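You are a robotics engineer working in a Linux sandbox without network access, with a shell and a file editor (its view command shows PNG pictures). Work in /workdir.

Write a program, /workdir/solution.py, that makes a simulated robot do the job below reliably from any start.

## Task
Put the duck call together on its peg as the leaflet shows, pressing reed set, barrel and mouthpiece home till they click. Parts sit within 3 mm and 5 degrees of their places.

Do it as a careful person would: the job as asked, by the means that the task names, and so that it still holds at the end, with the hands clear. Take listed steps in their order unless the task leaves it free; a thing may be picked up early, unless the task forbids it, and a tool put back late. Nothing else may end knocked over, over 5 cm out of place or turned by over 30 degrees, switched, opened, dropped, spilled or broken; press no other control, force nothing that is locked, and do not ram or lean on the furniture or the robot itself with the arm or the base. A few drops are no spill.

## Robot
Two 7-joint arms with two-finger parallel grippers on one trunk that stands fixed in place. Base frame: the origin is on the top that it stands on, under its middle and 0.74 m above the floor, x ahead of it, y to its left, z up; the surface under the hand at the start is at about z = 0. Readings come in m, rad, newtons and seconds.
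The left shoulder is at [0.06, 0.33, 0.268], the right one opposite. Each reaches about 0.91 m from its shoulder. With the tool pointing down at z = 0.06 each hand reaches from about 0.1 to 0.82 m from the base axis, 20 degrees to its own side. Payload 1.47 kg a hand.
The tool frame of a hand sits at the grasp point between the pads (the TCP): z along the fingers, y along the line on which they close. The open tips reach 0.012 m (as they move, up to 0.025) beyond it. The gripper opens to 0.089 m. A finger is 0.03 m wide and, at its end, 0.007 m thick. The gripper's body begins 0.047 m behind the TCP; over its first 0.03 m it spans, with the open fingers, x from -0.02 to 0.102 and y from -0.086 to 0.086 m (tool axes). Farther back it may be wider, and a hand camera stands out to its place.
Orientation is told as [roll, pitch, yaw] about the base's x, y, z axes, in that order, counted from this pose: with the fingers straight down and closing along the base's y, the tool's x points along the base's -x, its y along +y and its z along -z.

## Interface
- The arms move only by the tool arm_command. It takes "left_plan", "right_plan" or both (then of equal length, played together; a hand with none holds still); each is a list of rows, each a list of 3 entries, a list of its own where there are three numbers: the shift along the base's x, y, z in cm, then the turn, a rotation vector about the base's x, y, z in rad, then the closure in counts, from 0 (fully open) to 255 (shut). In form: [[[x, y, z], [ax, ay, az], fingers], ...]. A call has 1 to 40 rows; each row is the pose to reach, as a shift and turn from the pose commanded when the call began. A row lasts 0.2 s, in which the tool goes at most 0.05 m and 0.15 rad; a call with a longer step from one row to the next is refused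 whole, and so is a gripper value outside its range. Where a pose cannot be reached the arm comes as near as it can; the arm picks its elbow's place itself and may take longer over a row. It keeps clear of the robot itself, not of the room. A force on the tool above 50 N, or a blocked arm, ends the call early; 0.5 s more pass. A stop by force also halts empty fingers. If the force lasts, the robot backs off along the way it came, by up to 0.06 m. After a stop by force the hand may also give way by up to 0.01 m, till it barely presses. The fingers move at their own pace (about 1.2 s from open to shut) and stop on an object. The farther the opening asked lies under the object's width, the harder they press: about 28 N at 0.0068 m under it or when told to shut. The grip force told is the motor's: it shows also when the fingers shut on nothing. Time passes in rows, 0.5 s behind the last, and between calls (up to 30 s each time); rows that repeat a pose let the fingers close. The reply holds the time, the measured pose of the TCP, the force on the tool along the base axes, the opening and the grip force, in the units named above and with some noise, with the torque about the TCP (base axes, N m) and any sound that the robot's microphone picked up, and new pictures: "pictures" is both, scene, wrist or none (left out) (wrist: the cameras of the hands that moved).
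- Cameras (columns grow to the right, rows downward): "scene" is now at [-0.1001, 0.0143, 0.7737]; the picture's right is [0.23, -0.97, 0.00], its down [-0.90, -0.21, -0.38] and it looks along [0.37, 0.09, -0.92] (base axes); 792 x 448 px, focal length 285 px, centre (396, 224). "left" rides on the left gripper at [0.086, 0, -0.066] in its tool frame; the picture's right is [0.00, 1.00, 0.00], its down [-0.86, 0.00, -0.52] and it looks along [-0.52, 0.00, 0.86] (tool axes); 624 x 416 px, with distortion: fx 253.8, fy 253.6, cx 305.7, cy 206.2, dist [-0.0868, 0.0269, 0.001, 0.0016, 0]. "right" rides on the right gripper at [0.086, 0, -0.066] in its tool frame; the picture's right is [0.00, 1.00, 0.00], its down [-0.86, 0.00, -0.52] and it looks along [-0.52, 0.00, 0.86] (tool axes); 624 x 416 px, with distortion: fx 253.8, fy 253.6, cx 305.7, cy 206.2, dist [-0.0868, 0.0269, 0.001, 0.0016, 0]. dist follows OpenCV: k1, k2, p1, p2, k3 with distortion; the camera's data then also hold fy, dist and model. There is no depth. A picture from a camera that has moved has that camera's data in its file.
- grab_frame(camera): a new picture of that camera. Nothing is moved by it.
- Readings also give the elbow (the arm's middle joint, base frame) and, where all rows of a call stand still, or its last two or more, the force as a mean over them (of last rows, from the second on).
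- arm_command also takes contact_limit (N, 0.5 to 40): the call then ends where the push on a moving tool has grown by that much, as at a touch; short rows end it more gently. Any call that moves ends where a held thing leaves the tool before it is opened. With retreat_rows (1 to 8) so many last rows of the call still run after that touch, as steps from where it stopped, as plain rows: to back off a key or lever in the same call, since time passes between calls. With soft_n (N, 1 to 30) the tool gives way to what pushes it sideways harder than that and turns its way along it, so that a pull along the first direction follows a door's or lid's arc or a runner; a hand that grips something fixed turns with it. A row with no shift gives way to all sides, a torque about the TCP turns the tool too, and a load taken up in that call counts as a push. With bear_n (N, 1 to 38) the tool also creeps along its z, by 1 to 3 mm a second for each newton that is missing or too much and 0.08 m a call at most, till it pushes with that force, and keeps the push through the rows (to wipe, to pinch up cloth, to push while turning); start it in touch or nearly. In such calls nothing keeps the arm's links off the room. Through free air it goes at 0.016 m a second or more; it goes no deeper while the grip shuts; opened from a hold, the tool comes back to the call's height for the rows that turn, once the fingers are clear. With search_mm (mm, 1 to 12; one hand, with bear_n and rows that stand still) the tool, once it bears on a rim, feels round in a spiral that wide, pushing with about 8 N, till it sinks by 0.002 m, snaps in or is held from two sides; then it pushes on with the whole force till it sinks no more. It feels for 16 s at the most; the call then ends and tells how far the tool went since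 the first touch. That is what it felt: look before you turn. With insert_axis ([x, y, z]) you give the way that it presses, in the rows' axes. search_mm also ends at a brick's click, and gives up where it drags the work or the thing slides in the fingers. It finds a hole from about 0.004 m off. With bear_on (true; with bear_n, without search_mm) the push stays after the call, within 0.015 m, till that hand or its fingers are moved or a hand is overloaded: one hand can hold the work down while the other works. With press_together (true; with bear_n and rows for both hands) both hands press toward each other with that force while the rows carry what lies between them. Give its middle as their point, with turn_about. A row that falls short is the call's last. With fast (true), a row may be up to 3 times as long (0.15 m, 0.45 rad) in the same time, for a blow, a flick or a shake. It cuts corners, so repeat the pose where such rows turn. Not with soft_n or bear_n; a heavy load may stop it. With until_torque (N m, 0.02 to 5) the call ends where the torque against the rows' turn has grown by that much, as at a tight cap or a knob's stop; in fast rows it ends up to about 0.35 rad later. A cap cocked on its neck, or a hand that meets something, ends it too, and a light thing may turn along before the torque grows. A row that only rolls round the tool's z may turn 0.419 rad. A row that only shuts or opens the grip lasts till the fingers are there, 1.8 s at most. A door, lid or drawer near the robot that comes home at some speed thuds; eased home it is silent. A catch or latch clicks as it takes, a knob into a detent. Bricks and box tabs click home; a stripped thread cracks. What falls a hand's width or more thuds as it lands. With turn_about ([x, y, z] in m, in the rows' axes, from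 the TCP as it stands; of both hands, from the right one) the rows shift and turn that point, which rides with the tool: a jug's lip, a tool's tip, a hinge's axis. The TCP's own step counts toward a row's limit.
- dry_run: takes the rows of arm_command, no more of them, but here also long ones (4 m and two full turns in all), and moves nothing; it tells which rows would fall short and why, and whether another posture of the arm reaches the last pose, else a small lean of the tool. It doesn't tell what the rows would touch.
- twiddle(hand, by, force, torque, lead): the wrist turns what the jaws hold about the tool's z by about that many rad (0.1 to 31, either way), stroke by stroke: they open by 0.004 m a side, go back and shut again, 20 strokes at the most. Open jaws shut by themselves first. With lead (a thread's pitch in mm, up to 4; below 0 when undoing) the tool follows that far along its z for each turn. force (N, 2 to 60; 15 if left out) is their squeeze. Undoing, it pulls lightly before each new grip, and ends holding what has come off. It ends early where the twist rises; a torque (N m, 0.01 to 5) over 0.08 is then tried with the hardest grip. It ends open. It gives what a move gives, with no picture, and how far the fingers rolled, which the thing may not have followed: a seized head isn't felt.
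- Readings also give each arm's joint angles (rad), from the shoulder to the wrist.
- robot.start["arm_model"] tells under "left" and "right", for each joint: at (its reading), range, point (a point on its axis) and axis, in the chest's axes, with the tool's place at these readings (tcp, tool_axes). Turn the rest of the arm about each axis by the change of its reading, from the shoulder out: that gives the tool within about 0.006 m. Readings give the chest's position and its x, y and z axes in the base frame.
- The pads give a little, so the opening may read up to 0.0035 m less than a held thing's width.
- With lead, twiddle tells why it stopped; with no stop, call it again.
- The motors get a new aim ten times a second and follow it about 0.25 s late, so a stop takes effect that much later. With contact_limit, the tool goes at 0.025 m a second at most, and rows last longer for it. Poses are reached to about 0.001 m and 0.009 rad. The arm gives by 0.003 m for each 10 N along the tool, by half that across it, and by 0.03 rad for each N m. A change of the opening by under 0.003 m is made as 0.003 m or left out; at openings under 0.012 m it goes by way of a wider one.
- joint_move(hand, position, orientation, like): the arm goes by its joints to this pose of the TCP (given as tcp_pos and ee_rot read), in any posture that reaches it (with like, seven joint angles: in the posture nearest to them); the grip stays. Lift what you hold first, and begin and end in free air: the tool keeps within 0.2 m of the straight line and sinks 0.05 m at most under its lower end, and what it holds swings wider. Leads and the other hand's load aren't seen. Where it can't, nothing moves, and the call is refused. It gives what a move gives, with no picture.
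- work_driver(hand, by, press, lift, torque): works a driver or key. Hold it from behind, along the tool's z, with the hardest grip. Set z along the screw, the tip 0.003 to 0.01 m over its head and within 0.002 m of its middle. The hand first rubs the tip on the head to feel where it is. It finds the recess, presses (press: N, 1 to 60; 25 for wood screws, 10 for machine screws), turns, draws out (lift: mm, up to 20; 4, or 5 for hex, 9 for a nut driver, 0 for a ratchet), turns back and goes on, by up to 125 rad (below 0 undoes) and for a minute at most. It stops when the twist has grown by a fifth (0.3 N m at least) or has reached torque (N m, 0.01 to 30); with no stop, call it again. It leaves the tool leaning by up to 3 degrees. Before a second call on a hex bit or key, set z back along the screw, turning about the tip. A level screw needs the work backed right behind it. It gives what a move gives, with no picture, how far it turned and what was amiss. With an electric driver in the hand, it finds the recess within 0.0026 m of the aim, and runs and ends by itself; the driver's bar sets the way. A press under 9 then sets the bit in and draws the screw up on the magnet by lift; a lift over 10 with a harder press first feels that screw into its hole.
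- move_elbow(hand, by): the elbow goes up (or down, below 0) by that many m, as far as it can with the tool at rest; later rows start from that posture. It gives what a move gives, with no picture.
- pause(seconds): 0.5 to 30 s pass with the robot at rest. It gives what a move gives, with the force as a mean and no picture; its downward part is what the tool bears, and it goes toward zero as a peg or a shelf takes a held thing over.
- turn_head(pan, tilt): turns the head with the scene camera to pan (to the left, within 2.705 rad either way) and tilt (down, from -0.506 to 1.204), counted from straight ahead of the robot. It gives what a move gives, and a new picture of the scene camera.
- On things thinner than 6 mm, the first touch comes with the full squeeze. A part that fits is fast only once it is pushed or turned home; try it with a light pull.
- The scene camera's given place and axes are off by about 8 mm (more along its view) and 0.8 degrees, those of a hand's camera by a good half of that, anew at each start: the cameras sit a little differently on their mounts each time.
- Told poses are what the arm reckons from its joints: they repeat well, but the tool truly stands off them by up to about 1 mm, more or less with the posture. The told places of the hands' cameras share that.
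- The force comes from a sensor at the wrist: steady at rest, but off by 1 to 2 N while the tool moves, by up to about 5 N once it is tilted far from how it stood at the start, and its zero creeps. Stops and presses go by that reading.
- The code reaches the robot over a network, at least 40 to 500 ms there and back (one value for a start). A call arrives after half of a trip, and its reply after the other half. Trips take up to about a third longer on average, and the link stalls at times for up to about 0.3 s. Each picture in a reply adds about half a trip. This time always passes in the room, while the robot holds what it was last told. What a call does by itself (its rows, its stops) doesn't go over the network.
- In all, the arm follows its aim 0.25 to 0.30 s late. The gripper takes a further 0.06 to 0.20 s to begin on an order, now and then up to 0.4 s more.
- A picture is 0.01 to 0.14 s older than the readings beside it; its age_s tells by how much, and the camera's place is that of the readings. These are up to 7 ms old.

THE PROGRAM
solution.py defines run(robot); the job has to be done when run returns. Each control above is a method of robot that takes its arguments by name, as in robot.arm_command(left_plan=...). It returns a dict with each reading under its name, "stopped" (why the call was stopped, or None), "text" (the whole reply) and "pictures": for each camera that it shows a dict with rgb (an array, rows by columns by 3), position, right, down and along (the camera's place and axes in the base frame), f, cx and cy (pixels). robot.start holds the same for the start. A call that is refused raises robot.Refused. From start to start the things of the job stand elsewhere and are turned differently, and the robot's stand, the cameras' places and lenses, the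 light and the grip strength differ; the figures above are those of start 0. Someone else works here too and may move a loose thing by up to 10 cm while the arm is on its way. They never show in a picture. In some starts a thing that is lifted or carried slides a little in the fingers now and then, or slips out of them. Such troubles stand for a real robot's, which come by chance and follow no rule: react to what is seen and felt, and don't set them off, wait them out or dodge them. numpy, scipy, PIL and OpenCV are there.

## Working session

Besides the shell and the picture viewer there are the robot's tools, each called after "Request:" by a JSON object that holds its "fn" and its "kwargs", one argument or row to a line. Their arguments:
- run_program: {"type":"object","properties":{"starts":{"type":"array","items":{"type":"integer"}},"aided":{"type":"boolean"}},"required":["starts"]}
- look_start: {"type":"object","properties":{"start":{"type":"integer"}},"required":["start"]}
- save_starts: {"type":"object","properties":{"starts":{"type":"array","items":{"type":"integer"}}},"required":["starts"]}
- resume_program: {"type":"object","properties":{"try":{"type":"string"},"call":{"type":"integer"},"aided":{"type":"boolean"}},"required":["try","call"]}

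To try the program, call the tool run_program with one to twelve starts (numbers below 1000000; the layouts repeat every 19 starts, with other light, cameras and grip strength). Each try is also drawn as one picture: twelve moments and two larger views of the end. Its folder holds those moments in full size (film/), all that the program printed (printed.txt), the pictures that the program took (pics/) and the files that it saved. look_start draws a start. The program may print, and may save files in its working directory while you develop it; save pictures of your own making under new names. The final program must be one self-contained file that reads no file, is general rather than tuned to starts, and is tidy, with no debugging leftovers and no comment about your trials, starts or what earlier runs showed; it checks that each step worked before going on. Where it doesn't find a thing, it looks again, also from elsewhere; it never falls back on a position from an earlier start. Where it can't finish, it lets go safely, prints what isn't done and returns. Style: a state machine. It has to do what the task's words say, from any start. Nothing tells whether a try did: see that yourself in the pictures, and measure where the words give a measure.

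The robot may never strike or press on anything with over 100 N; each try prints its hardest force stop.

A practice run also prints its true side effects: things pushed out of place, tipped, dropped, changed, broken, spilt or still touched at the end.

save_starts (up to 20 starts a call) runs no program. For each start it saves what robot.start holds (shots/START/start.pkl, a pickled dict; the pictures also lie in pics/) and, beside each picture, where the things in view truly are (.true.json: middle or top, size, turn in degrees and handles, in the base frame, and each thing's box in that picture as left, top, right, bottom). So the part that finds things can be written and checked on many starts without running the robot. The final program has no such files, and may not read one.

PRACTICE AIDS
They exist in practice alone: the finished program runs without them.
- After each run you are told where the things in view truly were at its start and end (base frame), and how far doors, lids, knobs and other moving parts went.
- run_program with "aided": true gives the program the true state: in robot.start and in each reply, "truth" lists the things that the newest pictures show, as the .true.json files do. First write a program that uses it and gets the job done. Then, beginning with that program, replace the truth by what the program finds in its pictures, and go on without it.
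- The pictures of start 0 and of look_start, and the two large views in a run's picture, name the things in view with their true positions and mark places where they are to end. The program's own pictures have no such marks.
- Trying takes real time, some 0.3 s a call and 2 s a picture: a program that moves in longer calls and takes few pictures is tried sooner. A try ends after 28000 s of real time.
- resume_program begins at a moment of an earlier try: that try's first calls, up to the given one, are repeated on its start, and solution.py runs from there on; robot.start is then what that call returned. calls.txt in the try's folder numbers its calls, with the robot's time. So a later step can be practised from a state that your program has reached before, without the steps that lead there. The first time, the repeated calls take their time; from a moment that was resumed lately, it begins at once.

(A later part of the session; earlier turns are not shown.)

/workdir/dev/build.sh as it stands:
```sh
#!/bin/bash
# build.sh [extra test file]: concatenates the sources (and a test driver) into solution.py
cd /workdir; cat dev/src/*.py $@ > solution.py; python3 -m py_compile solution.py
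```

```bash
cd /workdir && cat dev/src/40_view.py dev/src/45_sight.py dev/src/47_mount.py
```

```text
# ---------------------------------------------------------------- pictures

NOMINAL_MOUNT = Pose((0.0865, 0, -0.0661),
                     turn(turn_of([[0, -0.856, -0.517], [1, 0, 0], [0, -0.517, 0.856]])))
FIELD = np.float32([(-1.7, -1.2), (1.7, -1.2), (1.7, 1.2), (-1.7, 1.2)])    # on the plane z = 1


def ramp(x, zero, one):
    return np.clip((x - zero) / (one - zero), 0, 1)


def disc(radius):
    return cv2.getStructuringElement(cv2.MORPH_ELLIPSE, (2 * int(radius) + 1,) * 2)


def finger_pieces(opening):
    """What the hand camera sees of its own fingers, as convex pieces in the tool frame."""
    pieces = [brick((-15, 0, -46), (16.5, 7.2, -1)), brick((-9, 0, -46), (9, 14.5, -23)),
              np.vstack([brick((-13, 1, -56), (17, 28, -42)), brick((-13, 15, -85), (17, 62, -70))])]
    return [(piece + (0, opening / 2, tip_reach(opening))) * (1, s, 1)
            for piece in pieces for s in (-1, 1)]


class View:
    """A picture of a hand camera, with the tool's pose and opening when it was taken."""

    def __init__(self, picture, tool, opening, mount):
        self.tool, self.opening, self.mount = tool, opening, mount
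        self.focal = np.array([picture["f"], picture.get("fy", picture["f"])])
        self.centre = np.array([picture["cx"], picture["cy"]])
        self.dist = np.array(picture.get("dist", np.zeros(5)), float)
        self.rgb = cv2.GaussianBlur(picture["rgb"].astype(np.float32), (0, 0), 0.7)
        self.height, self.width = self.rgb.shape[:2]
        self.robot = self.hidden = self.ground = self.tone = self.colours = None

    @property
    def camera(self):
        return self.tool @ self.mount

    def pixels(self, points):
        """Pixels of points given in the camera's frame."""
        x, y = np.clip(points[..., :2] / np.maximum(points[..., 2:], 0.005), -2.5, 2.5).T
        k1, k2, p1, p2, k3 = self.dist
        r2 = np.minimum(x * x + y * y, 3.2)
        radial = 1 + r2 * (k1 + r2 * (k2 + r2 * k3))
        bent = (x * radial + 2 * p1 * x * y + p2 * (r2 + 2 * x * x),
                y * radial + 2 * p2 * x * y + p1 * (r2 + 2 * y * y))
        return np.transpose(bent) * self.focal + self.centre

    def project(self, points):
        return self.pixels(self.camera.inverse()(points))

    def scale(self, point):
        """Pixels to the metre at a point."""
        return self.focal[0] / max(self.camera.inverse()(point)[2], 0.02)

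    def at_height(self, pixels, z):
        """Where the pixels' rays meet the level z."""
        seen = (np.reshape(pixels, (-1, 1, 2)) - self.centre) / self.focal
        xy = cv2.undistortPoints(seen, np.eye(3), self.dist)[:, 0]
        camera = self.camera
        rays = np.c_[xy, np.ones(len(xy))] @ camera.R.T
        return camera.p + rays * ((z - camera.p[2]) / np.minimum(rays[:, 2], -1e-3))[:, None]

    def lookup(self, image, pixels, outside=0):
        """The image's values at the nearest pixels."""
        u, v = np.round(pixels).astype(int).T
        inside = (u >= 0) & (u < self.width) & (v >= 0) & (v < self.height)
        return np.where(inside, image[v * inside, u * inside], outside)

    def paint(self, pieces, pose=Pose()):
        """The silhouette of a body."""
        mask = np.zeros((self.height, self.width), np.uint8)
        to_camera = self.camera.inverse() @ pose
        for piece in pieces:
            corners = in_front(to_camera(piece))
            if len(corners) < 3:
                continue
            flat = hull_of(corners)[1]
            if len(flat) > 2 and np.abs(flat).max() > 1.5:
                area, flat = cv2.intersectConvexConvex(np.float32(100 * flat), 100 * FIELD)
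                flat = flat[:, 0] / 100 if area > 0 else []
            if len(flat) > 2:
                flat = np.linspace(flat, np.roll(flat, -1, 0), 4, False, axis=1).reshape(-1, 2)
                pixels = self.pixels(np.c_[flat, np.ones(len(flat))])
                cv2.fillPoly(mask, [np.int32(np.round(16 * pixels))], 1, shift=4)
        return mask

    def study(self, in_the_way):
        """Marks what the robot hides, and rates each pixel for each colour against the bench's."""
        hidden = self.paint(finger_pieces(self.opening), self.tool) | self.paint(in_the_way)
        hidden[-28:] = 1
        self.in_the_way = in_the_way
        self.robot = cv2.dilate(hidden, disc(2)) > 0
        grid = np.mgrid[:self.width:4, :self.height:4].reshape(2, -1).T
        x, y, _ = self.at_height(grid, 0).T
        near = (x > -0.05) & (x < 0.38) & (np.abs(y) < 0.4) & (self.lookup(self.robot, grid) == 0)
        u, v = (grid[near] if near.sum() > 400 else grid).T
        self.tone = self.rgb / np.maximum(np.median(self.rgb[v, u], 0), 1)
        r, g, b = cv2.split(self.tone)
        red, blue = r - g - 0.06 * (1 - g), b - g + 0.3 * (1 - g)
        shade = cv2.morphologyEx(np.minimum(g[::4, ::4], 1.05), cv2.MORPH_CLOSE,
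                                 disc(0.008 * self.focal[0] / max(self.camera.p[2], 0.12)))
        light = g / np.maximum(cv2.resize(cv2.blur(shade, (5, 5)), g.shape[::-1]), 0.3)
        green = ramp((g - r) / (g + r + 0.1), 0.08, 0.2)
        sheen = np.maximum(ramp(blue, 0.1, 0.2), ramp(red, 0.04, 0.08) * ramp(blue, -0.12, -0.05))
        dark = np.maximum(ramp(light, 0.55, 0.38), sheen * ramp(light, 1.0, 0.8))
        self.colours = {
            "green": np.maximum(green, 0.45 * ramp(g, 0.2, 0.1)),
            "dark": dark * (1 - green),
            "white": ramp(blue, 0.1, 0.25) * ramp(light, 0.55, 0.8) * ramp(red, 0.05, 0) * (1 - green),
            "brass": ramp(blue / (g + 0.2), -0.06, -0.2) * ramp(light, 0.25, 0.4) * (1 - green),
            "brown": np.maximum(ramp(red, 0.03, 0.08), ramp(red, -0.04, 0) * ramp(blue, 0.08, 0.16))
            * ramp(light, 0.25, 0.4),
            "tan": ramp(red, 0.01, 0.045) * ramp(red, 0.2, 0.13) * ramp(light, 0.7, 0.9),
            "bench": ramp(np.abs(red), 0.07, 0.04) * ramp(np.abs(blue), 0.2, 0.12) * ramp(g, 0.3, 0.4)}
        self.cover({})

    def cover(self, places):
        """Allows for things whose places are known: parts hide what is there, fixtures are ground."""
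        self.hidden, self.ground = self.robot, self.colours["bench"]
        for thing, pose in places.items():
            mask = cv2.dilate(self.paint(thing.pieces, pose), disc(2)) > 0
            if thing in PARTS:
                self.hidden = self.hidden | mask
            else:
                self.ground = np.maximum(self.ground, mask)


def sample(image, pixels):
    """Interpolated values of an image at an n x m x 2 array of pixels."""
    return cv2.remap(image, pixels.astype(np.float32), None, cv2.INTER_LINEAR,
                     borderMode=cv2.BORDER_REPLICATE)


def find_steps(image, pixels, normals, reach):
    """Along each normal, the offset of the strongest step and its size.

    In a one-channel image only falling steps count; in a colour image any change does.
    """
    side = 3 if reach < 4 else 5
    offsets = np.arange(-2 * reach - side, 2 * reach + side + 1) / 2
    lines = sample(image, pixels[:, None] + offsets[:, None] * normals[:, None])
    kernel = np.r_[np.ones(side), 0, -np.ones(side)] / side
    step = ndimage.correlate1d(lines, kernel, axis=1)[:, side:-side]
    step = np.linalg.norm(step, axis=2) if step.ndim == 3 else step
    offsets = offsets[side:-side]
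    best = np.clip((step * (1 - 0.3 * (offsets / reach) ** 2)).argmax(1), 1, len(offsets) - 2)
    before, peak, after = (step[np.arange(len(best)), best + k] for k in (-1, 0, 1))
    bend = np.minimum(before - 2 * peak + after, -1e-6)
    return offsets[best] + np.clip(0.5 * (before - after) / bend, -1, 1) / 2, peak


def adjust(pixels_of, x, normals, offsets, weights, spread, scale):
    """Robust least squares: parameters that move an outline by the offsets along its normals.

    The parameters are held near zero within their spreads. A common swelling of the outline, as
    blur and sharpening make it, is solved for as well. Returns them and the offsets left over.
    """
    here = pixels_of(x)
    J = np.transpose([((pixels_of(x + 0.01 * d) - here) * normals).sum(1) / 0.01
                      for d in np.diag(spread)] + [np.full(len(here), 0.3)])
    left = offsets
    for soft in (4, 2, 1, 1):
        w = weights / (1 + (left / (soft * scale)) ** 2) / (2 * scale) ** 2
        step = np.linalg.solve((J.T * w) @ J + np.eye(len(x) + 1),
                               (J.T * w) @ offsets - np.r_[x / spread, 0])
        left = offsets - J @ step
    return x + step[:-1] * spread, left


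def in_front(corners, near=0.01):
    """What lies in front of the camera of a convex piece in its frame."""
    front, back = corners[corners[:, 2] > near], corners[corners[:, 2] <= near, None]
    cuts = front + (back - front) * (near - front[:, 2:]) / (back - front)[..., 2:]
    return np.vstack([front, cuts.reshape(-1, 3)])


def hull_of(corners):
    """A convex piece in the camera's frame: its outline's corners, in 3D and on the plane z = 1."""
    flat = corners[:, :2] / np.maximum(corners[:, 2:], 0.005)
    order = cv2.convexHull(np.float32(1000 * flat), returnPoints=False)[:, 0]
    order = order[np.abs(flat[order] - flat[np.roll(order, 1)]).sum(1) > 1e-5]
    return corners[order], flat[order]


def depth_inside(flat_points, hulls):
    """How deep each point lies inside each of the flat hulls (below zero: outside)."""
    sides = np.vstack([np.roll(flat, -1, 0) - flat for flat in hulls])
    inward = np.c_[-sides[:, 1], sides[:, 0]] / np.hypot(*sides.T)[:, None]
    depth = flat_points @ inward.T - (inward * np.vstack(hulls)).sum(1)
    return np.minimum.reduceat(depth, np.cumsum([0] + [len(flat) for flat in hulls[:-1]]), axis=1)


def spaced(view, corners, spacing):
    """Points evenly spaced in the picture round a closed line in the camera's frame; their sides."""
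    sides = np.roll(corners, -1, 0) - corners
    way = np.r_[0, np.cumsum(np.hypot(*(view.pixels(corners + sides) - view.pixels(corners)).T))]
    at = np.interp(np.arange(spacing / 2, min(way[-1], 2000), spacing), way, np.arange(len(way)))
    k = at.astype(int) % len(corners)
    return np.c_[corners[k] + (at % 1)[:, None] * sides[k], sides[k]]


def outline(view, thing, pose, spacing=2.0):
    """Points (in the thing's frame) on its rims and outer edge, and their normals in the picture."""
    to_camera = view.camera.inverse() @ pose
    hulls = [hull_of(to_camera(piece)) for piece in thing.pieces]
    line = np.vstack([spaced(view, corners, spacing) for corners, _ in hulls])
    flat = line[:, :2] / np.maximum(line[:, 2:3], 0.005)
    line = line[depth_inside(flat, [flat for _, flat in hulls]).max(1) < 0.05 / view.focal[0]]
    eye = to_camera.inverse().p
    rims = [spaced(view, to_camera(rim), spacing) for rim in thing.rims
            if unit(eye - rim[0])[2] * np.sign(rim[0, 2] - thing.middle[2]) > 0.25]
    if sum(len(rim) for rim in rims):
        rims = np.vstack(rims)
        apart = np.linalg.norm(view.pixels(line[:, :3])[:, None] - view.pixels(rims[:, :3]), axis=2)
        line = np.vstack([line[apart.min(1) > 4], rims])
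    points = line[:, :3]
    along = view.pixels(points + 1e-4 * unit(line[:, 3:])) - view.pixels(points)
    along /= np.maximum(np.linalg.norm(along, axis=1, keepdims=True), 1e-9)
    return to_camera.inverse()(points), np.c_[along[:, 1], -along[:, 0]]


# ---------------------------------------------------------------- finding things

def nudged(pose, frame, x):
    """The pose after a shift x[:3] and a turn x[3:] along and about the frame's axes."""
    return pose.turned(frame.R @ x[3:], frame.p).shifted(frame.R @ x[:3])


def edges(view, thing, pose, reach):
    """Where a thing's outline is seen: points on the thing, normals, offsets and weights."""
    points, normals = outline(view, thing, pose)
    pixels = view.project(pose(points))
    reach = int(np.clip(round(reach * view.scale(pose(thing.middle))), 2, 14))
    seen = np.all([~view.lookup(view.hidden, pixels + k * normals, True) for k in (-1.5, 1.5)], 0)
    if not seen.any():
        return points[seen], normals[seen], np.zeros(0), np.zeros(0)
    offsets, steps = find_steps(np.sqrt(view.tone + 0.05), pixels[seen], normals[seen], reach)
    return points[seen], normals[seen], offsets, ramp(steps, 0.02, 0.12)


def fit(thing, pose, views, frame, spread, reaches):
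    """Fits a thing's outline to the pictures, within spreads along and about the frame's axes.

    Returns the pose, and the share of the outline that lies on edges in the pictures.
    """
    x, support = np.zeros(6), 0.0
    for reach in reaches:
        found = [edges(view, thing, nudged(pose, frame, x), reach) for view in views]
        normals, offsets, weights = (np.concatenate([f[k] for f in found]) for k in (1, 2, 3))
        if len(offsets) < 10:
            return pose, 0.0

        def pixels_of(x):
            moved = nudged(pose, frame, x)
            return np.vstack([view.project(moved(f[0])) for view, f in zip(views, found)])

        x, left = adjust(pixels_of, x, normals, offsets, weights, np.array(spread), 0.4)
        support = float(np.mean(weights * ramp(np.abs(left), 1.4, 0.5)))
    return nudged(pose, frame, x), support


def overlap(thing, pose, view):
    """How well a thing's colour fills its silhouette and ends there; how clearly it lies on open
    ground; and the share of the silhouette that is in sight."""
    mask = view.paint(thing.pieces, pose)
    scale = view.scale(pose(thing.middle))
    rim = cv2.dilate(mask, disc(2 + 0.004 * scale)) > cv2.dilate(mask, disc(1))
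    inside, rim = (mask > 0) & ~view.hidden, rim & ~view.hidden
    framed = view.lookup(np.ones_like(mask), view.project(pose(thing.corners[::3]))).mean()
    share = framed * inside.sum() / max(mask.sum(), 1)
    if share < 0.2 or not rim.any():
        return 0.0, 0.0, 0.0
    colour = view.colours[thing.colour]
    score = colour[inside].sum() / (inside.sum() + colour[rim].sum())
    return float(score), float(ramp(view.ground[rim].mean(), 0.1, 0.5)), float(share)


def resting(thing, R, x, y, level):
    """The pose of a thing that rests on a level, with its middle over (x, y)."""
    return Pose(np.r_[(x, y) - (R @ thing.middle)[:2], level - (thing.corners @ R[2]).min()], R)


def guesses(thing, view, level_at):
    """Resting poses that match patches of the thing's colour in one picture, with their scores."""
    colour = np.float32(view.colours[thing.colour] * ~view.hidden)
    signed = 2 * colour - ~view.hidden
    scale = view.focal[0] / max(view.camera.p[2], 0.1)
    patch = (cv2.GaussianBlur(colour, (0, 0), 0.4 * scale * np.median(thing.size))
             - cv2.GaussianBlur(colour, (0, 0), 0.8 * scale * thing.size.max()))
    peaks = np.argwhere((patch == cv2.dilate(patch, disc(4))) & (patch > 0.04))[:, ::-1]
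    seeds = [(pixel, level_at(view.at_height(pixel, 0.015)[0]))
             for pixel in sorted(peaks, key=lambda p: -patch[p[1], p[0]])]
    found = []
    for pixel, level in [seed for seed in seeds if seed[1] is not None][:6]:
        best = []
        for R in thing.rests:
            height = resting(thing, R, 0, 0, level)(thing.middle)[2]
            middle = view.at_height(pixel, height)[0]
            mask = view.paint(thing.pieces, resting(thing, R, *middle[:2], level))
            u, v, w, h = cv2.boundingRect(mask)
            play = int(0.35 * thing.size.max() * view.scale(middle)) + 2
            if w * h:
                window = cv2.copyMakeBorder(signed, *[play] * 4, cv2.BORDER_CONSTANT)
                gain = cv2.matchTemplate(window[v:v + h + 2 * play, u:u + w + 2 * play],
                                         np.float32(mask[v:v + h, u:u + w]), cv2.TM_CCORR)
                _, top, _, at = cv2.minMaxLoc(gain)
                middle = view.at_height(pixel + at - play, height)[0]
                best.append((top, resting(thing, R, *middle[:2], level)))
        for _, pose in sorted(best, key=lambda b: -b[0])[:4 + len(best) // 16]:
            score, open_ground, share = overlap(thing, pose, view)
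            found.append((score * open_ground * ramp(share, 0.2, 0.6), pose))
    return found


def fit_resting(thing, pose, views, propped=False):
    """Fits a thing that rests level, or propped up; returns its pose and how well it matches."""
    frame = Pose(pose(thing.middle), turn(Z * np.arctan2(pose.axis[1], pose.axis[0])))
    rise, pitch = (0.008, 0.3) if propped else (0.0001, 0.002)
    roll = 0.5 if abs(pose.axis[2]) < 0.7 else pitch
    pose, support = fit(thing, pose, views, frame, (0.01, 0.01, rise, roll, pitch, 0.3),
                        np.array((6, 4, 2, 1, 1) if propped else (2, 1, 1)) * MM)
    scores, open_ground, shares = np.transpose([overlap(thing, pose, view) for view in views])
    return pose, (scores * open_ground) @ shares / max(shares.sum(), 0.6) * (0.4 + 0.6 * support)


def find(thing, views, level_at):
    """The resting pose that best matches the pictures, and how well it does (0 to 1)."""
    found = [guess for view in views for guess in guesses(thing, view, level_at)]
    tried, best = [], (None, 0.0)
    for score, pose in sorted(found, key=lambda g: -g[0]):
        fresh = all(np.linalg.norm(pose.p - t.p) > 0.008 or np.abs(pose.R - t.R).max() > 0.5
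                    for t in tried)
        if score > 0.25 and fresh and len(tried) < 12:
            tried.append(pose)
            best = max(best, fit_resting(thing, pose, views), key=lambda b: b[1])
    if len(views) > 1 and 0.2 < best[1] < 0.55:
        propped = fit_resting(thing, best[0], views, propped=True)
        best = propped if propped[1] > best[1] + 0.1 else best
    return best


# ---------------------------------------------------------------- where a camera sits on its hand

# Edges of the open finger on the tool's +y side: start, end (mm), and how many points to test.
FINGER_EDGES = [((8.1, 58.1, -24), (8.2, 58.0, -13), 14), ((16.09, 51.16, -1), (16.09, 51.13, 8), 8),
                ((15.07, 49.6, 10.36), (15.07, 46.8, 10.36), 4),
                ((10, 44.37, 10.5), (-11, 44.42, 10.5), 12),
                ((-14.23, 44.35, 7), (-14.23, 44.32, -20), 16)]


def calibrate(views):
    """A camera's pose in the tool frame from the open fingers in its pictures; None if unclear."""
    points = np.vstack([np.linspace(a, b, n) for a, b, n in FINGER_EDGES]) * MM
    along = np.vstack([np.tile(unit(np.subtract(b, a)), (n, 1)) for a, b, n in FINGER_EDGES])
    points = np.vstack([points, points * (1, -1, 1)])
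    along = np.vstack([along, along * (-1, 1, -1)])
    dark = -np.mean([view.rgb.mean(2) for view in views], 0)
    spread = np.r_[np.array((5, 3, 6)) * MM, np.full(3, 0.35 * DEG)]

    def mount(x):
        return nudged(NOMINAL_MOUNT, Pose(NOMINAL_MOUNT.p), x)

    def pixels_of(x, points=points):
        return views[0].pixels(mount(x).inverse()(points))

    def normals_of(x):
        return unit(pixels_of(x, points + 1e-4 * along) - pixels_of(x))[:, ::-1] * (-1, 1)

    x = np.zeros(6)
    shifts = np.mgrid[-44:45, -44:45].reshape(2, -1).T
    offsets = []
    for pixels, normals in zip(np.split(pixels_of(x), 2), np.split(normals_of(x), 2)):
        inner, outer = (sample(dark, pixels + k * normals + shifts[:, None]) for k in (-4, 4))
        contrast = np.minimum((inner - outer) / (10 - inner - outer), 0.5).sum(1)
        offsets.append(normals @ shifts[contrast.argmax()])
    x = adjust(pixels_of, x, normals_of(x), np.concatenate(offsets), 1.0, spread, 3.0)[0]
    for reach, scale in ((8, 1.0), (4, 0.5), (2, 0.15), (2, 0.15)):
        offsets, steps = find_steps(dark, pixels_of(x), normals_of(x), reach)
        x, left = adjust(pixels_of, x, normals_of(x), offsets, ramp(steps, 3, 12), spread, scale)
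    return mount(x) if np.mean((np.abs(left) < 0.7) & (steps > 5)) > 0.7 else None


# ---------------------------------------------------------------- free space

class Room:
    """The space over the bench. It counts as full except where the bench was seen through it."""

    LOW, CELL, SHAPE, CEILING = np.array((-0.3, -0.9, 0.005)), 0.01, (110, 180, 42), 0.28

    def __init__(self):
        self.cells = self.LOW + self.CELL * np.indices(self.SHAPE).reshape(3, -1).T
        self.full = self.cells[:, 2] < self.CEILING
        self.measure()

    def carve(self, views, known):
        """Empties the cells in front of the bench, or of convex pieces that are known otherwise."""
        for view in views:
            free = np.uint8(view.colours["bench"] > 0.5) | cv2.dilate(view.paint(known), disc(5))
            free = cv2.morphologyEx(free, cv2.MORPH_OPEN, disc(2))
            _, patches, stats, _ = cv2.connectedComponentsWithStats(free)
            free &= stats[patches, cv2.CC_STAT_AREA] > 2000
            _, patches, stats, _ = cv2.connectedComponentsWithStats(1 - free)
            free |= stats[patches, cv2.CC_STAT_AREA] < 60
            free &= 1 - view.paint(finger_pieces(view.opening), view.tool)
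            index = np.flatnonzero(self.full)
            local = view.camera.inverse()(self.cells[index])
            ahead = np.abs(local[:, :2]).max(1) < 1.6 * local[:, 2]
            self.full[index[ahead & (view.lookup(free, view.pixels(local)) > 0)]] = False
        self.measure()

    def measure(self):
        full = self.full.reshape(self.SHAPE)
        self.field = (ndimage.distance_transform_edt(~full) - 0.7) * self.CELL

    def distance(self, points):
        at = ((points - self.LOW) / self.CELL).reshape(-1, 3).T
        return ndimage.map_coordinates(self.field, at, order=1, mode="nearest").reshape(points.shape[:-1])
```

```bash
cd /workdir && cat dev/src/50_grasp.py dev/src/60_scene.py dev/x_log.py
```

```text
# ---------------------------------------------------------------- ways to hold a part

PAD = 0.015         # half the width of a finger
KEEP_OFF = 0.007    # this near its axis, pads below a part's grip would land on the stack


class Grasp:
    """The tool's pose in a part's grasp frame, and the openings on the way in and when shut.

    Grasps of one kind hold the part alike; with no kind, the part can only be set down again.
    """

    def __init__(self, tool, width, margin, cost, kind=None):
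        self.tool, self.width, self.cost, self.kind = tool, width, cost, kind
        self.wide = min(width + 2 * margin, OPEN)


def grasp_frame(pose):
    """A part's frame; where the part lies, rolled so that x points up."""
    if abs(pose.axis[2]) > 0.8:
        return pose
    up = unit(Z - pose.axis[2] * pose.axis)
    return Pose(pose.p, np.c_[up, np.cross(pose.axis, up), pose.axis])


def across(slant, corner, flip, width):
    """A grasp across a part's axis, the hand slanting from its top end toward its x.

    corner: (x, z) of the corner of the pads that lies nearest to the part's lower end.
    """
    inward = -np.array((np.sin(slant), 0, np.cos(slant)))
    edge = np.array((-np.cos(slant), 0, np.sin(slant)))
    R = np.c_[flip * edge, np.cross(inward, flip * edge), inward]
    return Pose(np.insert(corner, 1, 0) + PAD * edge - tip_reach(width) * inward, R)


def grasps(part, pose):
    """The ways to take a part as it rests."""
    low, high = part.grip
    spins = [Pose(R=turn(Z * a)) for a in np.arange(16) * np.pi / 8]
    depth = min(pose(part.middle)[2] - 2 * MM, part.radius - 2 * MM, 13 * MM)
    found = []
    for flip in (1, -1):
        if pose.axis[2] > 0.8:
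            for slant in np.array((0, 12, 24, 36)[flip < 0:]) * DEG:
                tool = across(slant, (min(PAD, 2 * MM / np.tan(slant + 1e-6)), low), flip, part.width)
                found += [(spin @ tool, part.width, 5 * slant, (slant, flip)) for spin in spins]
        elif pose.axis[2] < -0.8:
            over = Pose((0, 0, part.length), turn(X * np.pi))
            for slant, x in ((45 * DEG, 8 * MM), (55 * DEG, 4 * MM)):
                tool = across(slant, (x, part.length - 0.02), flip, 2 * part.radius)
                found += [(over @ spin @ tool, 2 * part.radius, 0, None) for spin in spins]
        else:
            for slant in np.array((90, 80, 75, 65, 55, 45)) * DEG:
                x = 2 * PAD * np.cos(slant) - depth
                z = low - max(x - KEEP_OFF, 0) * np.tan(slant)
                contact = high - z - max(x * np.tan(slant), -x / np.tan(slant))
                if contact > 3 * MM:
                    found.append((across(slant, (x, z), flip, part.width), part.width,
                                  2 * max(1 - contact / 0.011, 0), (slant, flip)))
            for lean in (0, 0.3, -0.3) if part.length > 2 * part.radius else ():
                R = turn(Z * lean) @ np.c_[flip * Y, -flip * Z, -X]
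                tips = part.middle - (depth - PAD * abs(np.sin(lean))) * X
                found.append((Pose(tips - tip_reach(part.length) * R[:, 2], R), part.length,
                              3 * abs(lean), None))
    return [Grasp(tool, width, margin, cost + extra, kind) for tool, width, cost, kind in found
            for margin, extra in ((0.011, 0), (0.004, 1.0))]


# ---------------------------------------------------------------- what is where

BALL = unit(np.array([p for p in np.indices((3, 3, 3)).reshape(3, -1).T - 1 if p.any()], float))


def viewpoint(target, distance, tilt, heading, mount):
    """The tool's pose for its camera to look at a target, tilted from straight down."""
    R = turn(Z * heading) @ turn(Y * (angle_between(mount.axis, Z) - tilt)) @ DOWN
    return Pose(target - distance * R @ mount.axis - R @ mount.p, R)


class Scene:
    """The places of the things on the bench, kept up with the hands' cameras."""

    SURE = 0.42     # the least score at which a thing counts as found

    def __init__(self, rig):
        self.rig, self.room = rig, Room()
        self.places = {}        # fixtures and loose parts
        self.stack = {}         # parts on the peg
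        self.publish()

    @property
    def peg(self):
        return self.places[BLOCK].p * (1, 1, 0)

    def publish(self):
        """Tells the arms what is in their way."""
        obstacles = {thing.name: thing.shapes(pose) for thing, pose in self.places.items()}
        obstacles["room"] = [self.room]
        if BLOCK in self.places:
            obstacles["stack"] = [Drum(self.peg, self.peg + PEG_TOP * Z, 0.006)] + [
                shape for part, pose in self.stack.items() for shape in part.shapes(pose)]
        self.rig.obstacles = obstacles

    def robot_pieces(self):
        pieces = [shape.corners() for shape in MAST + COLUMNS]
        for arm in self.rig.arms.values():
            centres, radii = arm.model.balls(arm.q[None], np.zeros((0, 4)))
            pieces += [centre + radius * BALL for centre, radius in zip(centres[0, :12], radii)]
        return pieces

    def look(self, arm, depth=2.0):
        """A picture from the hand at rest. Of the robot, what is nearer than depth hides things."""
        self.rig.call("pause", seconds=0.5)
        picture = self.rig.robot.grab_frame(camera=arm.hand)["pictures"][arm.hand]
        view = View(picture, arm.pose, arm.opening, arm.mount)
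        view.study([piece for piece in self.robot_pieces()
                    if np.linalg.norm(piece - view.camera.p, axis=1).min() < depth])
        return view

    def in_sight(self, eye, thing, pose):
        """The share of a thing that nothing known hides from the eye."""
        spots = pose(thing.middle + np.outer((-0.45, 0, 0.45), thing.size * Z))
        rays = np.linspace(eye, spots, 40)[:-2]
        shapes = MAST + COLUMNS + [shape for name, shapes in self.rig.obstacles.items()
                                   if name not in (thing.name, "room") for shape in shapes]
        return np.mean(np.min([shape.distance(rays) for shape in shapes], (0, 1)) > 0.003)

    def level_at(self, point):
        """The height of what a thing at this point would rest on; None off the bench."""
        if not (-0.25 < point[0] < 0.75 and abs(point[1]) < 0.7):
            return None
        on_block = BLOCK in self.places and BLOCK.shapes(self.places[BLOCK])[0].distance(point) < 0
        return BLOCK_TOP if on_block else 0.0

    def allow_for(self, views, but=None):
        known = {thing: pose for thing, pose in {**self.places, **self.stack}.items() if thing is not but}
        for view in views:
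            view.cover(known)

    def update(self, views, things):
        """Brings the things' places up to date; one that is gone and not seen elsewhere has none."""
        for thing in [thing for thing in things if thing in self.places]:
            self.allow_for(views, but=thing)
            pose = self.places[thing]
            if max(overlap(thing, pose, view)[2] for view in views) > 0.55:
                pose, score = fit_resting(thing, pose, views)
                if score > self.SURE + 0.08:
                    self.places[thing] = pose
                else:
                    del self.places[thing]
        missing = [thing for thing in things if thing not in self.places]
        while missing:
            self.allow_for(views)
            found = [(*find(thing, views, self.level_at), thing) for thing in missing]
            missing, taken = [], []
            for pose, score, thing in sorted(found, key=lambda f: -f[1]):
                if score < self.SURE:
                    break
                if any(np.linalg.norm(pose(thing.middle) - middle) < 0.03 for middle in taken):
                    missing.append(thing)
                    continue
                if thing is BAND and pose.axis[2] < 0:      # its two ends are alike
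                    pose = pose @ Pose((0, 0, BAND.length), turn(X * np.pi))
                self.places[thing] = pose
                taken.append(pose(thing.middle))
        self.publish()

    def carve(self, views):
        known = [pose(piece) for thing, pose in {**self.places, **self.stack}.items()
                 for piece in thing.pieces]
        self.room.carve(views, known + [shape.corners() for shape in MAST[:3] + COLUMNS])

    def free_spots(self, near):
        """A few places on the bench with room all round, the handiest first."""
        spots = np.mgrid[0.14:0.42:0.02, -0.26:0.27:0.02, 0.02:0.03:1].reshape(3, -1).T
        room = self.rig.room_for(spots, np.zeros(len(spots)), ("bench",))
        room = np.minimum(room, self.rig.room_for(spots + 0.08 * Z, np.zeros(len(spots)), ("bench",)) - 0.03)
        merit = np.minimum(room, 0.08) - 0.05 * np.linalg.norm(spots - near, axis=1)
        chosen = []
        for spot in spots[np.argsort(-merit)]:
            if len(chosen) < 3 and all(np.linalg.norm(spot - other) > 0.08 for other in chosen):
                chosen.append(spot)
        return chosen


# ---- development hooks
import pickle, time
np.set_printoptions(precision=1,suppress=True,linewidth=200)
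TN={'insert':'call insert','reed set':'reed set','barrel':'call barrel','band':'brass band','mouthpiece':'mouthpiece'}
LOG=[]; FULL=[]; CTX={'state':None,'truth':None}
def note(*a): FULL.append(' '.join(str(x) for x in a))
def true_pose(part,T):
    t=[t for t in T or [] if t['name']==TN[part.name]]
    if not t: return None
    t=t[0]; a=(t['yaw']-90)*DEG; k=t['tilt']*DEG
    ax=np.array([np.cos(a)*np.sin(k),np.sin(a)*np.sin(k),np.cos(k)])
    if part is REED: ax[:2]*=-1
    return Pose(np.array(t['centre'])-ax*part.length/2,swing(Z,ax))
def perr(part,P):
    T=true_pose(part,CTX['truth'])
    if T is None or P is None: return '-'
    return f'd{(P(part.middle)-T((0,0,part.length/2)))*1e3} {angle_between(P.axis,T.axis)/DEG:.0f}deg'
class Spy:
    def __init__(s,r): s.r=r; s.start=r.start; s.Refused=r.Refused
    def __getattr__(s,n):
        def f(**k):
            try: rep=getattr(s.r,n)(**k)
            except s.r.Refused as e: note('   REFUSED',n,str(e)[:150]); raise
            if n=='grab_frame': CTX['truth']=rep.get('truth'); CTX['pic']=rep['pictures'][k['camera']]
            if rep.get('heard'): note('   heard',rep['heard'])
            if rep.get('stopped') and 'as much as was asked' not in rep['stopped']: note('   STOP',n,rep['stopped'][:150])
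            if n=='dry_run' and 'fall short' in rep['text']: note('   DRY',rep['text'][:200])
            return rep
        return f
def wrap_(cls,name,after=None,before=None):
    f=getattr(cls,name)
    def g(self,*a,**k):
        if before: before(self,*a)
        r=f(self,*a,**k)
        if after: after(self,r,*a)
        return r
    g.__name__=name; setattr(cls,name,g)
def on_look(sc,v,arm,*a):
    J=CTX['job']; pic={k:CTX['pic'][k] for k in('f','fy','cx','cy','dist')}; pic['png']=cv2.imencode('.png',CTX['pic']['rgb'])[1]
    pp=lambda P:None if P is None else (P.p,P.R)
    LOG.append(dict(tag=CTX['state'],part=J.part.name if len(J.home)<5 else None,hand=arm.hand,pic=pic,pose=pp(arm.pose),w=arm.opening,mount=pp(arm.mount),truth=CTX['truth'],held=pp(J.held),way=v.in_the_way,t=sc.rig.reading['time_s'],places={k.name:pp(p) for k,p in sc.places.items()},stack={k.name:pp(p) for k,p in sc.stack.items()}))
    if J.held is not None: note('   pic',len(LOG)-1,'held err',perr(J.part,arm.pose@J.held),'w',round(arm.opening*1e3,1))
    else: note('   pic',len(LOG)-1)
def on_state(name):
    def b(J):
        CTX['state']=name; note(f"[{J.rig.reading['time_s']:.0f}s cpu{time.process_time():.0f}] {name}",J.part.name if len(J.home)<5 else '',J.arm.hand)
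    return b
def on_update(sc,r,views,things):
    note('   update',' | '.join(f"{t.name[:4]} {sc.places[t](t.middle)*1e3} z{sc.places[t].axis[2]:.1f} {perr(t,sc.places[t]) if t in PARTS else ''}" if t in sc.places else t.name[:4]+' ?' for t in things))
def on_nudge(arm,r,shift):
    J=CTX['job']
    if J.seat is not None: note('     nudge',np.array(shift)*1e3,'at',(arm.pose.p-J.seat.p)*1e3,'F',arm.force)
for n in [n for n in 'survey sight_peg seek approach pick carry fit_on check press align set_down recover leave inspect'.split() if hasattr(Job,n)]: wrap_(Job,n,before=on_state(n))
wrap_(Scene,'look',on_look); wrap_(Scene,'update',on_update); wrap_(Arm,'nudge',on_nudge)
wrap_(Job,'see_on_stack',lambda J,P,part,*a:note('   on stack',None if P is None else f'{(P.p-J.scene.peg-part.seat*Z)*1e3} tilt {angle_between(P.axis,Z)/DEG:.1f} yaw {np.arctan2(P.R[1,0],P.R[0,0])/DEG:.1f}',round(getattr(J,'score',0),2),perr(part,P),[(t['centre'],t['yaw'],t['tilt']) for t in CTX['truth'] or [] if t['name']==TN[part.name]]))
wrap_(Job,'pick',before=lambda J:note('   grasp',J.grasp.kind and (round(J.grasp.kind[0]/DEG),J.grasp.kind[1]),'wide',round(J.grasp.wide*1e3),'cost',round(J.grasp.cost,1)))
_print=print
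def print(*a): note('!!',*a); _print(*a)
def run(robot):
    J=CTX['job']=Job(Spy(robot))
    try: J.run()
    finally:
        pickle.dump(dict(log=LOG,full=np.packbits(J.scene.room.full)),open('log.pkl','wb')); open('full.txt','w').write('\n'.join(FULL)+'\n')
```

```bash
cd /workdir && cat dev/src/70_job.py
```

```text
# ---------------------------------------------------------------- the job

HEADINGS = np.arange(12) * np.pi / 6
ON_STACK = ("stack", BLOCK.name)
# Where a hand's camera surveys from (ahead, to the hand's own side, up), and its tilt.
SURVEY = [((0.25, 0.48, 0.45), 0), ((0.58, 0.15, 0.46), 28 * DEG), ((0.25, 0.10, 0.43), 0)]
FURTHER = [((0.36, 0.0, 0.43), 0), ((0.12, 0.14, 0.43), 0), ((0.36, 0.3, 0.43), 0),
           ((0.6, 0.35, 0.45), 0), ((-0.05, 0.17, 0.45), 0), ((-0.15, 0.5, 0.45), 0)]


class Job:
    """The state machine: each state is a method that returns the next one."""

    MOST_STEPS, MOST_SETBACKS = 260, 30

    def __init__(self, robot):
        self.rig = Rig(robot)
        self.scene = Scene(self.rig)
        self.arm = self.rig.arms["left"]
        self.home = []          # the parts that are home and checked
        self.grasp = None
        self.held = None        # the held part's pose in the tool frame
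        self.width = 0.0        # the opening at which it was taken
        self.seat = None        # the tool's pose with the held part home
        self.clicked = False
        self.turned = False     # whether the reed set is turned as on the leaflet
        self.setbacks = self.presses = self.turns = 0

    @property
    def part(self):
        return PARTS[len(self.home)]

    @property
    def loose(self):
        return [part for part in PARTS if part not in self.scene.stack]

    def run(self):
        state = self.survey
        for _ in range(self.MOST_STEPS):
            try:
                state = state()
            except (Setback, self.rig.robot.Refused) as trouble:
                print(f"{state.__name__}: {trouble}")
                self.setbacks += 1
                state = self.recover if self.setbacks < self.MOST_SETBACKS else None
            if state is None:
                break
        self.leave()

    # -- states

    def survey(self):
        """Finds the cameras' mounts, the things on the bench and the free space over it."""
        views = []
        for arm in self.rig.arms.values():
            self.use(arm)
            own = [view for place in SURVEY for view in self.overlook(*place)]
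            arm.mount = own and calibrate(own) or NOMINAL_MOUNT
            if arm.mount is NOMINAL_MOUNT:
                raise Setback(f"the {arm.hand} camera could not be calibrated")
            for view in own:
                view.mount = arm.mount
                view.study(view.in_the_way)
            views += own
        self.scene.update(views, (BLOCK, SOCKET))
        if BLOCK not in self.scene.places:
            raise Setback("the peg block was not found")
        self.scene.update(views, self.loose)
        self.scene.carve(views)
        return self.sight_peg

    def sight_peg(self):
        """Measures the peg's place closely, from opposite sides with each hand."""
        views, pose = [], self.scene.places[BLOCK]
        for arm in (self.arm, self.arm.other):
            self.use(arm)
            for heading in (0.5 * np.pi, -0.5 * np.pi):
                self.look_from([viewpoint(pose((0, 0, 0.03)), 0.19, 20 * DEG, heading + off, arm.mount)
                                for off in (0, 0.3, -0.3)])
                views.append(self.scene.look(arm))
        self.scene.update(views, [BLOCK, SOCKET] + self.loose)
        if BLOCK not in self.scene.places:
            raise Setback("the peg block was not seen again")
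        return self.seek

    def seek(self):
        """Looks over the bench, from ever more places, till the next part has been seen."""
        views = []
        for place in [SURVEY[2]] + FURTHER + SURVEY[:2]:
            for arm in (self.arm, self.arm.other):
                if self.part in self.scene.places:
                    return self.approach
                self.use(arm)
                views = views[-2:] + self.overlook(*place)
                if views:
                    self.scene.update(views, self.loose)
                    self.scene.carve(views[-1:])
        raise Setback(f"the {self.part.name} was not found")

    def approach(self):
        """Chooses a hand and a grasp, goes over the part and makes sure that it is still there."""
        part = self.part
        pose = self.scene.places[part]
        for arm, grasp, q in self.plan_grasps(part, pose):
            self.use(arm)
            arm.grip(grasp.wide)
            if arm.travel(q) and arm.can_glide(grasp_frame(pose) @ grasp.tool):
                break
        else:
            del self.scene.places[part]
            raise Setback(f"no way to take the {part.name} was found")
        self.grasp = grasp
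        self.scene.update([self.scene.look(arm, 0.2)], self.loose)
        if part not in self.scene.places:
            return self.seek
        return self.pick if self.same_place(pose, self.scene.places[part], 4 * MM) else self.approach

    def pick(self):
        """Lowers the open fingers round the part, looks once more, grips and lifts."""
        arm, part, grasp, hover = self.arm, self.part, self.grasp, self.arm.pose
        pose = self.scene.places[part]
        tool = grasp_frame(pose) @ grasp.tool
        way, fine = arm.follow(arm.q[None], [tool])
        if not fine[0] or arm.gap(way[:, 0], touch=("bench", part.name)).min() < -1.5 * MM:
            return self.approach
        arm.settle(tool, step=0.004, contact_limit=7)
        view = self.scene.look(arm, 0.1)
        self.scene.allow_for([view], but=part)
        seen, score = fit_resting(part, pose, [view])
        if score < 0.3 or not self.same_place(pose, seen, 3 * MM):
            arm.settle(hover)
            self.scene.update([self.scene.look(arm, 0.2)], self.loose)
            return self.seek
        arm.grip(0)
        held, self.width = arm.pose.inverse() @ seen, arm.opening
        del self.scene.places[part]
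        self.scene.publish()
        if abs(self.width - grasp.width) > 4 * MM:
            arm.grip(grasp.wide)
            raise Setback(f"the fingers did not shut on the {part.name}")
        self.held = self.squared(held)
        arm.load = part.balls(self.held)
        arm.settle(hover)
        self.check_grip()
        return self.carry if grasp.kind else self.set_down

    def carry(self):
        """Takes the part over the stack."""
        ways = self.ways_home(self.held)
        chosen = self.arm.reach(ways, touch=ON_STACK)
        self.check_grip()
        if chosen is None:
            return self.set_down
        self.seat = ways[chosen][-1]
        self.scene.look(self.arm, 0.0)
        return self.fit_on

    def fit_on(self):
        """Feels the part into its place, presses it if it has to click, and lets go."""
        arm, part, seat = self.arm, self.part, self.seat
        above = arm.pose
        entry = seat.shifted((part.clear - part.seat + 3 * MM) * Z)
        self.clicked, clicks = False, self.rig.clicks
        sideways = unit(seat.R[:, 1] * (1, 1, 0))
        for offset in np.array([(0, 0), (1.5, 0), (-1.5, 0), (0, 1.5), (0, -1.5), (3, 0), (-3, 0)]) * MM:
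            arm.settle(entry.shifted(offset @ (np.cross(sideways, Z), sideways)), step=0.005)
            self.check_grip()
            zero = self.rest_force()
            self.feel_down(seat.p[2] - 1.5 * MM, 4.5, zero)
            self.check_grip()
            if arm.pose.p[2] - seat.p[2] < part.inside:
                break
        else:
            arm.settle(above)
            return self.set_down
        if part.clicks:
            self.feel_down(seat.p[2] - 3 * MM, 19, zero)
            self.clicked = self.rig.clicks > clicks
        self.ease_off(zero)
        self.let_go(self.grasp.wide)
        self.scene.stack[part] = Pose(self.scene.peg + part.seat * Z)
        self.scene.publish()
        arm.settle(arm.pose.shifted(self.headroom(part) * Z))
        self.presses = 0
        return self.check

    def check(self):
        """Looks whether the part is on the stack and down in its place."""
        part = self.part
        pose = self.see_on_stack(part)
        if pose is None:
            del self.scene.stack[part]
            raise Setback(f"the {part.name} is not on the stack")
        self.scene.stack[part] = pose
        self.scene.publish()
        down = pose.p[2] - part.seat < 2.5 * MM and angle_between(pose.axis, Z) < 4 * DEG
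        if not down or part.clicks and not self.clicked:
            return self.press
        self.home.append(part)
        return self.align if part is REED else self.seek if self.loose else None

    def press(self):
        """Presses the part home from above with the shut fingertips."""
        arm, part = self.arm, self.part
        self.presses += 1
        if self.presses > 2 or part is BAND:
            self.scene.places[part] = self.scene.stack.pop(part)
            self.scene.publish()
            return self.approach
        top = self.scene.stack[part]((0, 0, part.length))
        arm.grip(0)
        tools = [Pose(top + tip_reach(0) * Z, turn(Z * heading) @ DOWN) for heading in HEADINGS]
        chosen = arm.reach([[tool.shifted(0.025 * Z), tool] for tool in tools], touch=ON_STACK)
        if chosen is None:
            raise Setback("the top of the stack could not be reached")
        above, clicks = arm.pose, self.rig.clicks
        arm.settle(tools[chosen].shifted(5 * MM * Z))
        level = part.seat + part.length + tip_reach(0)
        self.feel_down(level - 4 * MM, 30 if part.clicks else 6, self.rest_force())
        self.clicked = self.rig.clicks > clicks or abs(arm.pose.p[2] - level) < 2.5 * MM
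        arm.settle(above)
        return self.check

    def align(self):
        """Turns the reed set till its reed faces the robot square to the block, as on the leaflet."""
        arm, pose = self.arm, self.see_on_stack(REED, 12 * DEG)
        if pose is None:
            raise Setback("the reed set was not seen on the stack")
        toward = self.scene.places[BLOCK].R[:, 0]
        toward = toward * -np.sign(toward[0])
        error = wrap(np.arctan2(toward[1], toward[0]) - np.arctan2(pose.R[1, 0], pose.R[0, 0]))
        self.turned = abs(error) < 1.5 * DEG
        self.turns += 1
        if self.turned or self.turns > 5:
            return self.seek
        wide = REED.width + 0.016
        arm.grip(wide)
        at = self.scene.peg + (REED.seat + 0.02 + tip_reach(REED.width)) * Z
        for stroke in (error, error / 2, error / 4):
            ways = [[Pose(at + rise * Z, turn(Z * (heading + share * stroke)) @ DOWN)
                     for rise, share in ((0.055, 0), (0, 0), (0, 0.5), (0, 1), (0.055, 1))]
                    for heading in HEADINGS]
            chosen = arm.reach(ways, touch=ON_STACK)
            if chosen is not None:
                break
        else:
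            raise Setback("the reed set could not be reached from above")
        arm.settle(ways[chosen][1], step=0.004, contact_limit=6)
        arm.grip(0)
        for tool in ways[chosen][2:4]:
            arm.settle(tool)
        arm.grip(wide)
        arm.settle(ways[chosen][4])
        return self.align

    def set_down(self):
        """Puts the part on a free spot, upright if it can be, to be taken anew."""
        arm, part, held = self.arm, self.part, self.held
        axis, across_axis = held.axis, np.cross(held.axis, Y)
        ups = [(axis, 0.0)] if part.stands and abs(axis[1]) < 0.5 else []
        ups += [(-Z, 1.0)] if abs(axis[1]) > 0.5 else [(s * unit(across_axis), 1.0) for s in (-1, 1)]
        ways, costs = [], []
        for rank, spot in enumerate(self.scene.free_spots(arm.pose.p)):
            for up, cost in ups:
                for heading in HEADINGS:
                    R = turn(Z * heading) @ swing(up, Z)
                    tool = resting(part, R @ held.R, *spot[:2], 0.0) @ held.inverse()
                    if up[2] < 0.2 and tool(hand_balls(self.width)[:, :3])[:, 2].min() > 2 * MM:
                        ways.append([tool.shifted(0.05 * Z), tool])
                        costs.append(cost + 0.3 * rank + 0.3 * arm.random.random())
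        chosen = arm.reach(ways, costs, touch=("bench",)) if ways else None
        self.check_grip()
        if chosen is None:
            raise Setback(f"no place to set the {part.name} down was found")
        self.lower_and_release(ways[chosen][1].p[2] - 0.02)
        self.scene.update([self.scene.look(arm, 0.2)], self.loose)
        return self.seek

    def recover(self):
        """Gets the hand into free air and takes the job up from what is known."""
        arm = self.arm
        if self.held is not None and arm.opening < 0.005:
            self.let_go(OPEN)
        elif self.held is None and arm.closure == 255:
            arm.grip(min(arm.opening + 0.016, OPEN))
        raised = arm.pose.shifted(0.05 * Z)
        if arm.gap(arm.q)[0] < 0.015 and arm.can_glide(raised):
            arm.glide(raised, step=0.005, contact_limit=15)
        self.rig.call("pause", seconds=2)
        if self.held is not None:
            return self.set_down
        if BLOCK not in self.scene.places:
            return self.survey
        if self.part in self.scene.stack:
            return self.check
        return self.align if self.part is BARREL and not self.turned and self.turns < 6 else self.seek

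    def leave(self):
        """Lets go of anything held, takes the hands away and tells what is not done."""
        try:
            if self.held is not None:
                self.lower_and_release(0.02)
            for arm in (self.arm, self.arm.other):
                arm.park()
        except (Setback, self.rig.robot.Refused) as trouble:
            print(f"leave: {trouble}")
        undone = [f"the {part.name} is not home" for part in PARTS if part not in self.home]
        undone += [] if self.turned else ["the reed set is not turned as on the leaflet"]
        print("Not done: " + "; ".join(undone) if undone else "The duck call is together.")

    # -- planning

    def headroom(self, part):
        return part.length - part.grip[0] + 0.025

    def ways_home(self, held):
        part = self.part
        seats = [Pose(self.scene.peg + part.seat * Z, turn(Z * heading)) @ held.inverse()
                 for heading in HEADINGS]
        rise = max(part.clear - part.seat + 0.025, self.headroom(part))
        return [[seat.shifted(rise * Z), seat] for seat in seats]

    def plan_grasps(self, part, pose):
        """The best few (arm, grasp, posture over the part), given the way home with each."""
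        frame, touch = grasp_frame(pose), ("bench", part.name)
        if np.linalg.norm((pose.p - self.scene.peg)[:2]) < 0.01:
            touch += ON_STACK
        rise = 0.025 + (self.headroom(part) if abs(pose.axis[2]) > 0.8 else 0.025)
        by_opening = {}
        for grasp in grasps(part, pose):
            tool, balls = frame @ grasp.tool, hand_balls(grasp.wide)
            hover = tool.shifted(rise * Z)
            if self.rig.room_for(tool(balls[:, :3]), balls[:, 3], touch).min() > 0:
                sight = min(self.scene.in_sight(t(NOMINAL_MOUNT.p), part, pose) for t in (tool, hover))
                grasp.cost += 4 * (1 - sight)
                if sight > 0.5:
                    by_opening.setdefault(grasp.wide, []).append((grasp, [hover, tool]))
        options = []
        for wide, group in by_opening.items():
            group = sorted(group, key=lambda g: g[0].cost)[:48]
            for arm in self.rig.arms.values():
                options += [(cost + group[i][0].cost, arm, group[i][0], q) for cost, i, q in
                            arm.options([way for _, way in group], hand_balls(wide), touch, True)]
        onward, rated = {}, []
        for cost, arm, grasp, q in sorted(options, key=lambda option: option[0]):
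            if len(rated) >= 8 and cost > sorted(r[0] for r in rated)[7]:
                break
            if grasp.kind and (arm, grasp.kind) not in onward:
                held = grasp.tool.inverse()
                carried = np.vstack([hand_balls(grasp.width + 0.01), part.balls(held)])
                homes = arm.options(self.ways_home(held), carried, ON_STACK + (part.name,), True)
                onward[arm, grasp.kind] = 0.5 * homes[0][0] if homes else 9.0
            rated.append((cost + onward.get((arm, grasp.kind), 8.0), arm, grasp, q))
        return [r[1:] for r in sorted(rated, key=lambda r: r[0])[:8]]

    @staticmethod
    def same_place(a, b, within):
        return np.linalg.norm(a.p - b.p) < within and angle_between(a.axis, b.axis) < 0.12

    def squared(self, held):
        """A part's pose in the tool frame after the pads have centred it and turned it square."""
        middle = held((0, 0, self.part.grip.mean() if self.grasp.kind else self.part.length / 2))
        axis = held.axis * ((0, 1, 0) if abs(held.axis[1]) > 0.7 else (1, 0, 1))
        return held.turned(turn_of(swing(held.axis, axis)), middle).shifted(-middle[1] * Y)

    # -- looking

    def overlook(self, place, tilt):
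        """Looks down from a place on the hand's own side; returns the picture in a list, if any."""
        arm = self.arm
        eye = np.multiply(place, (1, SIDE[arm.hand], 1))
        headings = (0.0,) if tilt else np.arange(-3, 5) * np.pi / 4
        ways = [[viewpoint(eye, 0.0, tilt, heading, arm.mount)] for heading in headings]
        return [] if arm.reach(ways, np.abs(headings)) is None else [self.scene.look(arm)]

    def look_from(self, tools):
        if self.arm.reach([[tool] for tool in tools]) is None:
            raise Setback("a viewpoint could not be reached")

    def see_on_stack(self, part, tilt=45 * DEG):
        """Looks at the stack; the part's pose on it, or None if it is not there."""
        arm, home = self.arm, Pose(self.scene.peg + part.seat * Z)
        arm.grip(OPEN)
        self.look_from([viewpoint(home((0, 0, part.length)), 0.15, tilt, heading, arm.mount)
                        for heading in HEADINGS])
        view = self.scene.look(arm, 0.0)
        poses = [Pose(home.p + rise * Z, turn(Z * yaw))
                 for rise in np.arange(0, part.inside + 0.006, 0.003)
                 for yaw in (HEADINGS if part is REED else (0,))]
        poses.sort(key=lambda pose: -overlap(part, pose, view)[0])
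        spread = (0.0007, 0.0007, 0.003, 0.02, 0.02, 0.3)
        fits = [fit(part, pose, [view], Pose(pose.p), spread, np.array((2, 1, 1, 1)) * MM)
                for pose in poses[:6]]
        score, pose = max(((overlap(part, pose, view)[0] * (0.4 + 0.6 * support), pose)
                           for pose, support in fits), key=lambda f: f[0])
        self.score = score
        return pose if score > 0.25 else None

    # -- handling

    def use(self, arm):
        """Makes an arm the working one, with the other out of its way."""
        self.arm = arm.other
        if not arm.other.park():
            arm.park()
            if not arm.other.park():
                raise Setback(f"the {arm.other.hand} arm could not be moved out of the way")
        self.arm = arm

    def check_grip(self):
        if abs(self.arm.opening - self.width) > 3 * MM:
            raise Setback(f"the {self.part.name} slipped in or out of the fingers")

    def rest_force(self):
        self.arm.nudge((0, 0, 0))
        return self.arm.force

    def feel_down(self, lowest, most, zero):
        """Goes straight down, giving way sideways, till a click, the lowest height for the tool,
        or a standstill under the most force."""
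        arm, clicks, stalled = self.arm, self.rig.clicks, 0
        for _ in range(70):
            force, here = arm.force - zero, arm.pose
            if self.rig.clicks > clicks or here.p[2] < lowest + 0.5 * MM or stalled > 2:
                return
            if force[2] < 0.8:
                arm.glide(here.shifted((lowest - here.p[2]) * Z), step=MM, contact_limit=2.5)
                force = self.rest_force() - zero
            yielding = np.clip(force[:2] * 0.13, -0.6, 0.6)
            arm.nudge(np.r_[yielding, -np.clip((most - force[2]) * 0.25, -0.5, 0.8)] * MM)
            stuck = arm.force[2] - zero[2] > 0.8 * most and here.p[2] - arm.pose.p[2] < 0.15 * MM
            stalled = stalled + 1 if stuck else 0

    def ease_off(self, zero):
        """Takes the load off the tool, so that it does not spring when the fingers open."""
        for _ in range(5):
            force = self.arm.force - zero
            if np.linalg.norm(force) > 1.5:
                self.arm.nudge(force * (0.12, 0.12, 0.18) * MM)

    def let_go(self, opening):
        self.arm.grip(opening)
        self.held, self.arm.load = None, np.zeros((0, 4))

    def lower_and_release(self, lowest):
        arm, zero = self.arm, self.rest_force()
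        self.feel_down(lowest, 3, zero)
        self.ease_off(zero)
        self.let_go(min(max(arm.opening, self.width) + 0.02, OPEN))
        arm.settle(arm.pose.shifted(0.07 * Z))


def run(robot):
    Job(robot).run()
```

```bash
cd /workdir && sh dev/build.sh dev/x_log.py && echo ok
```

```text
ok
```

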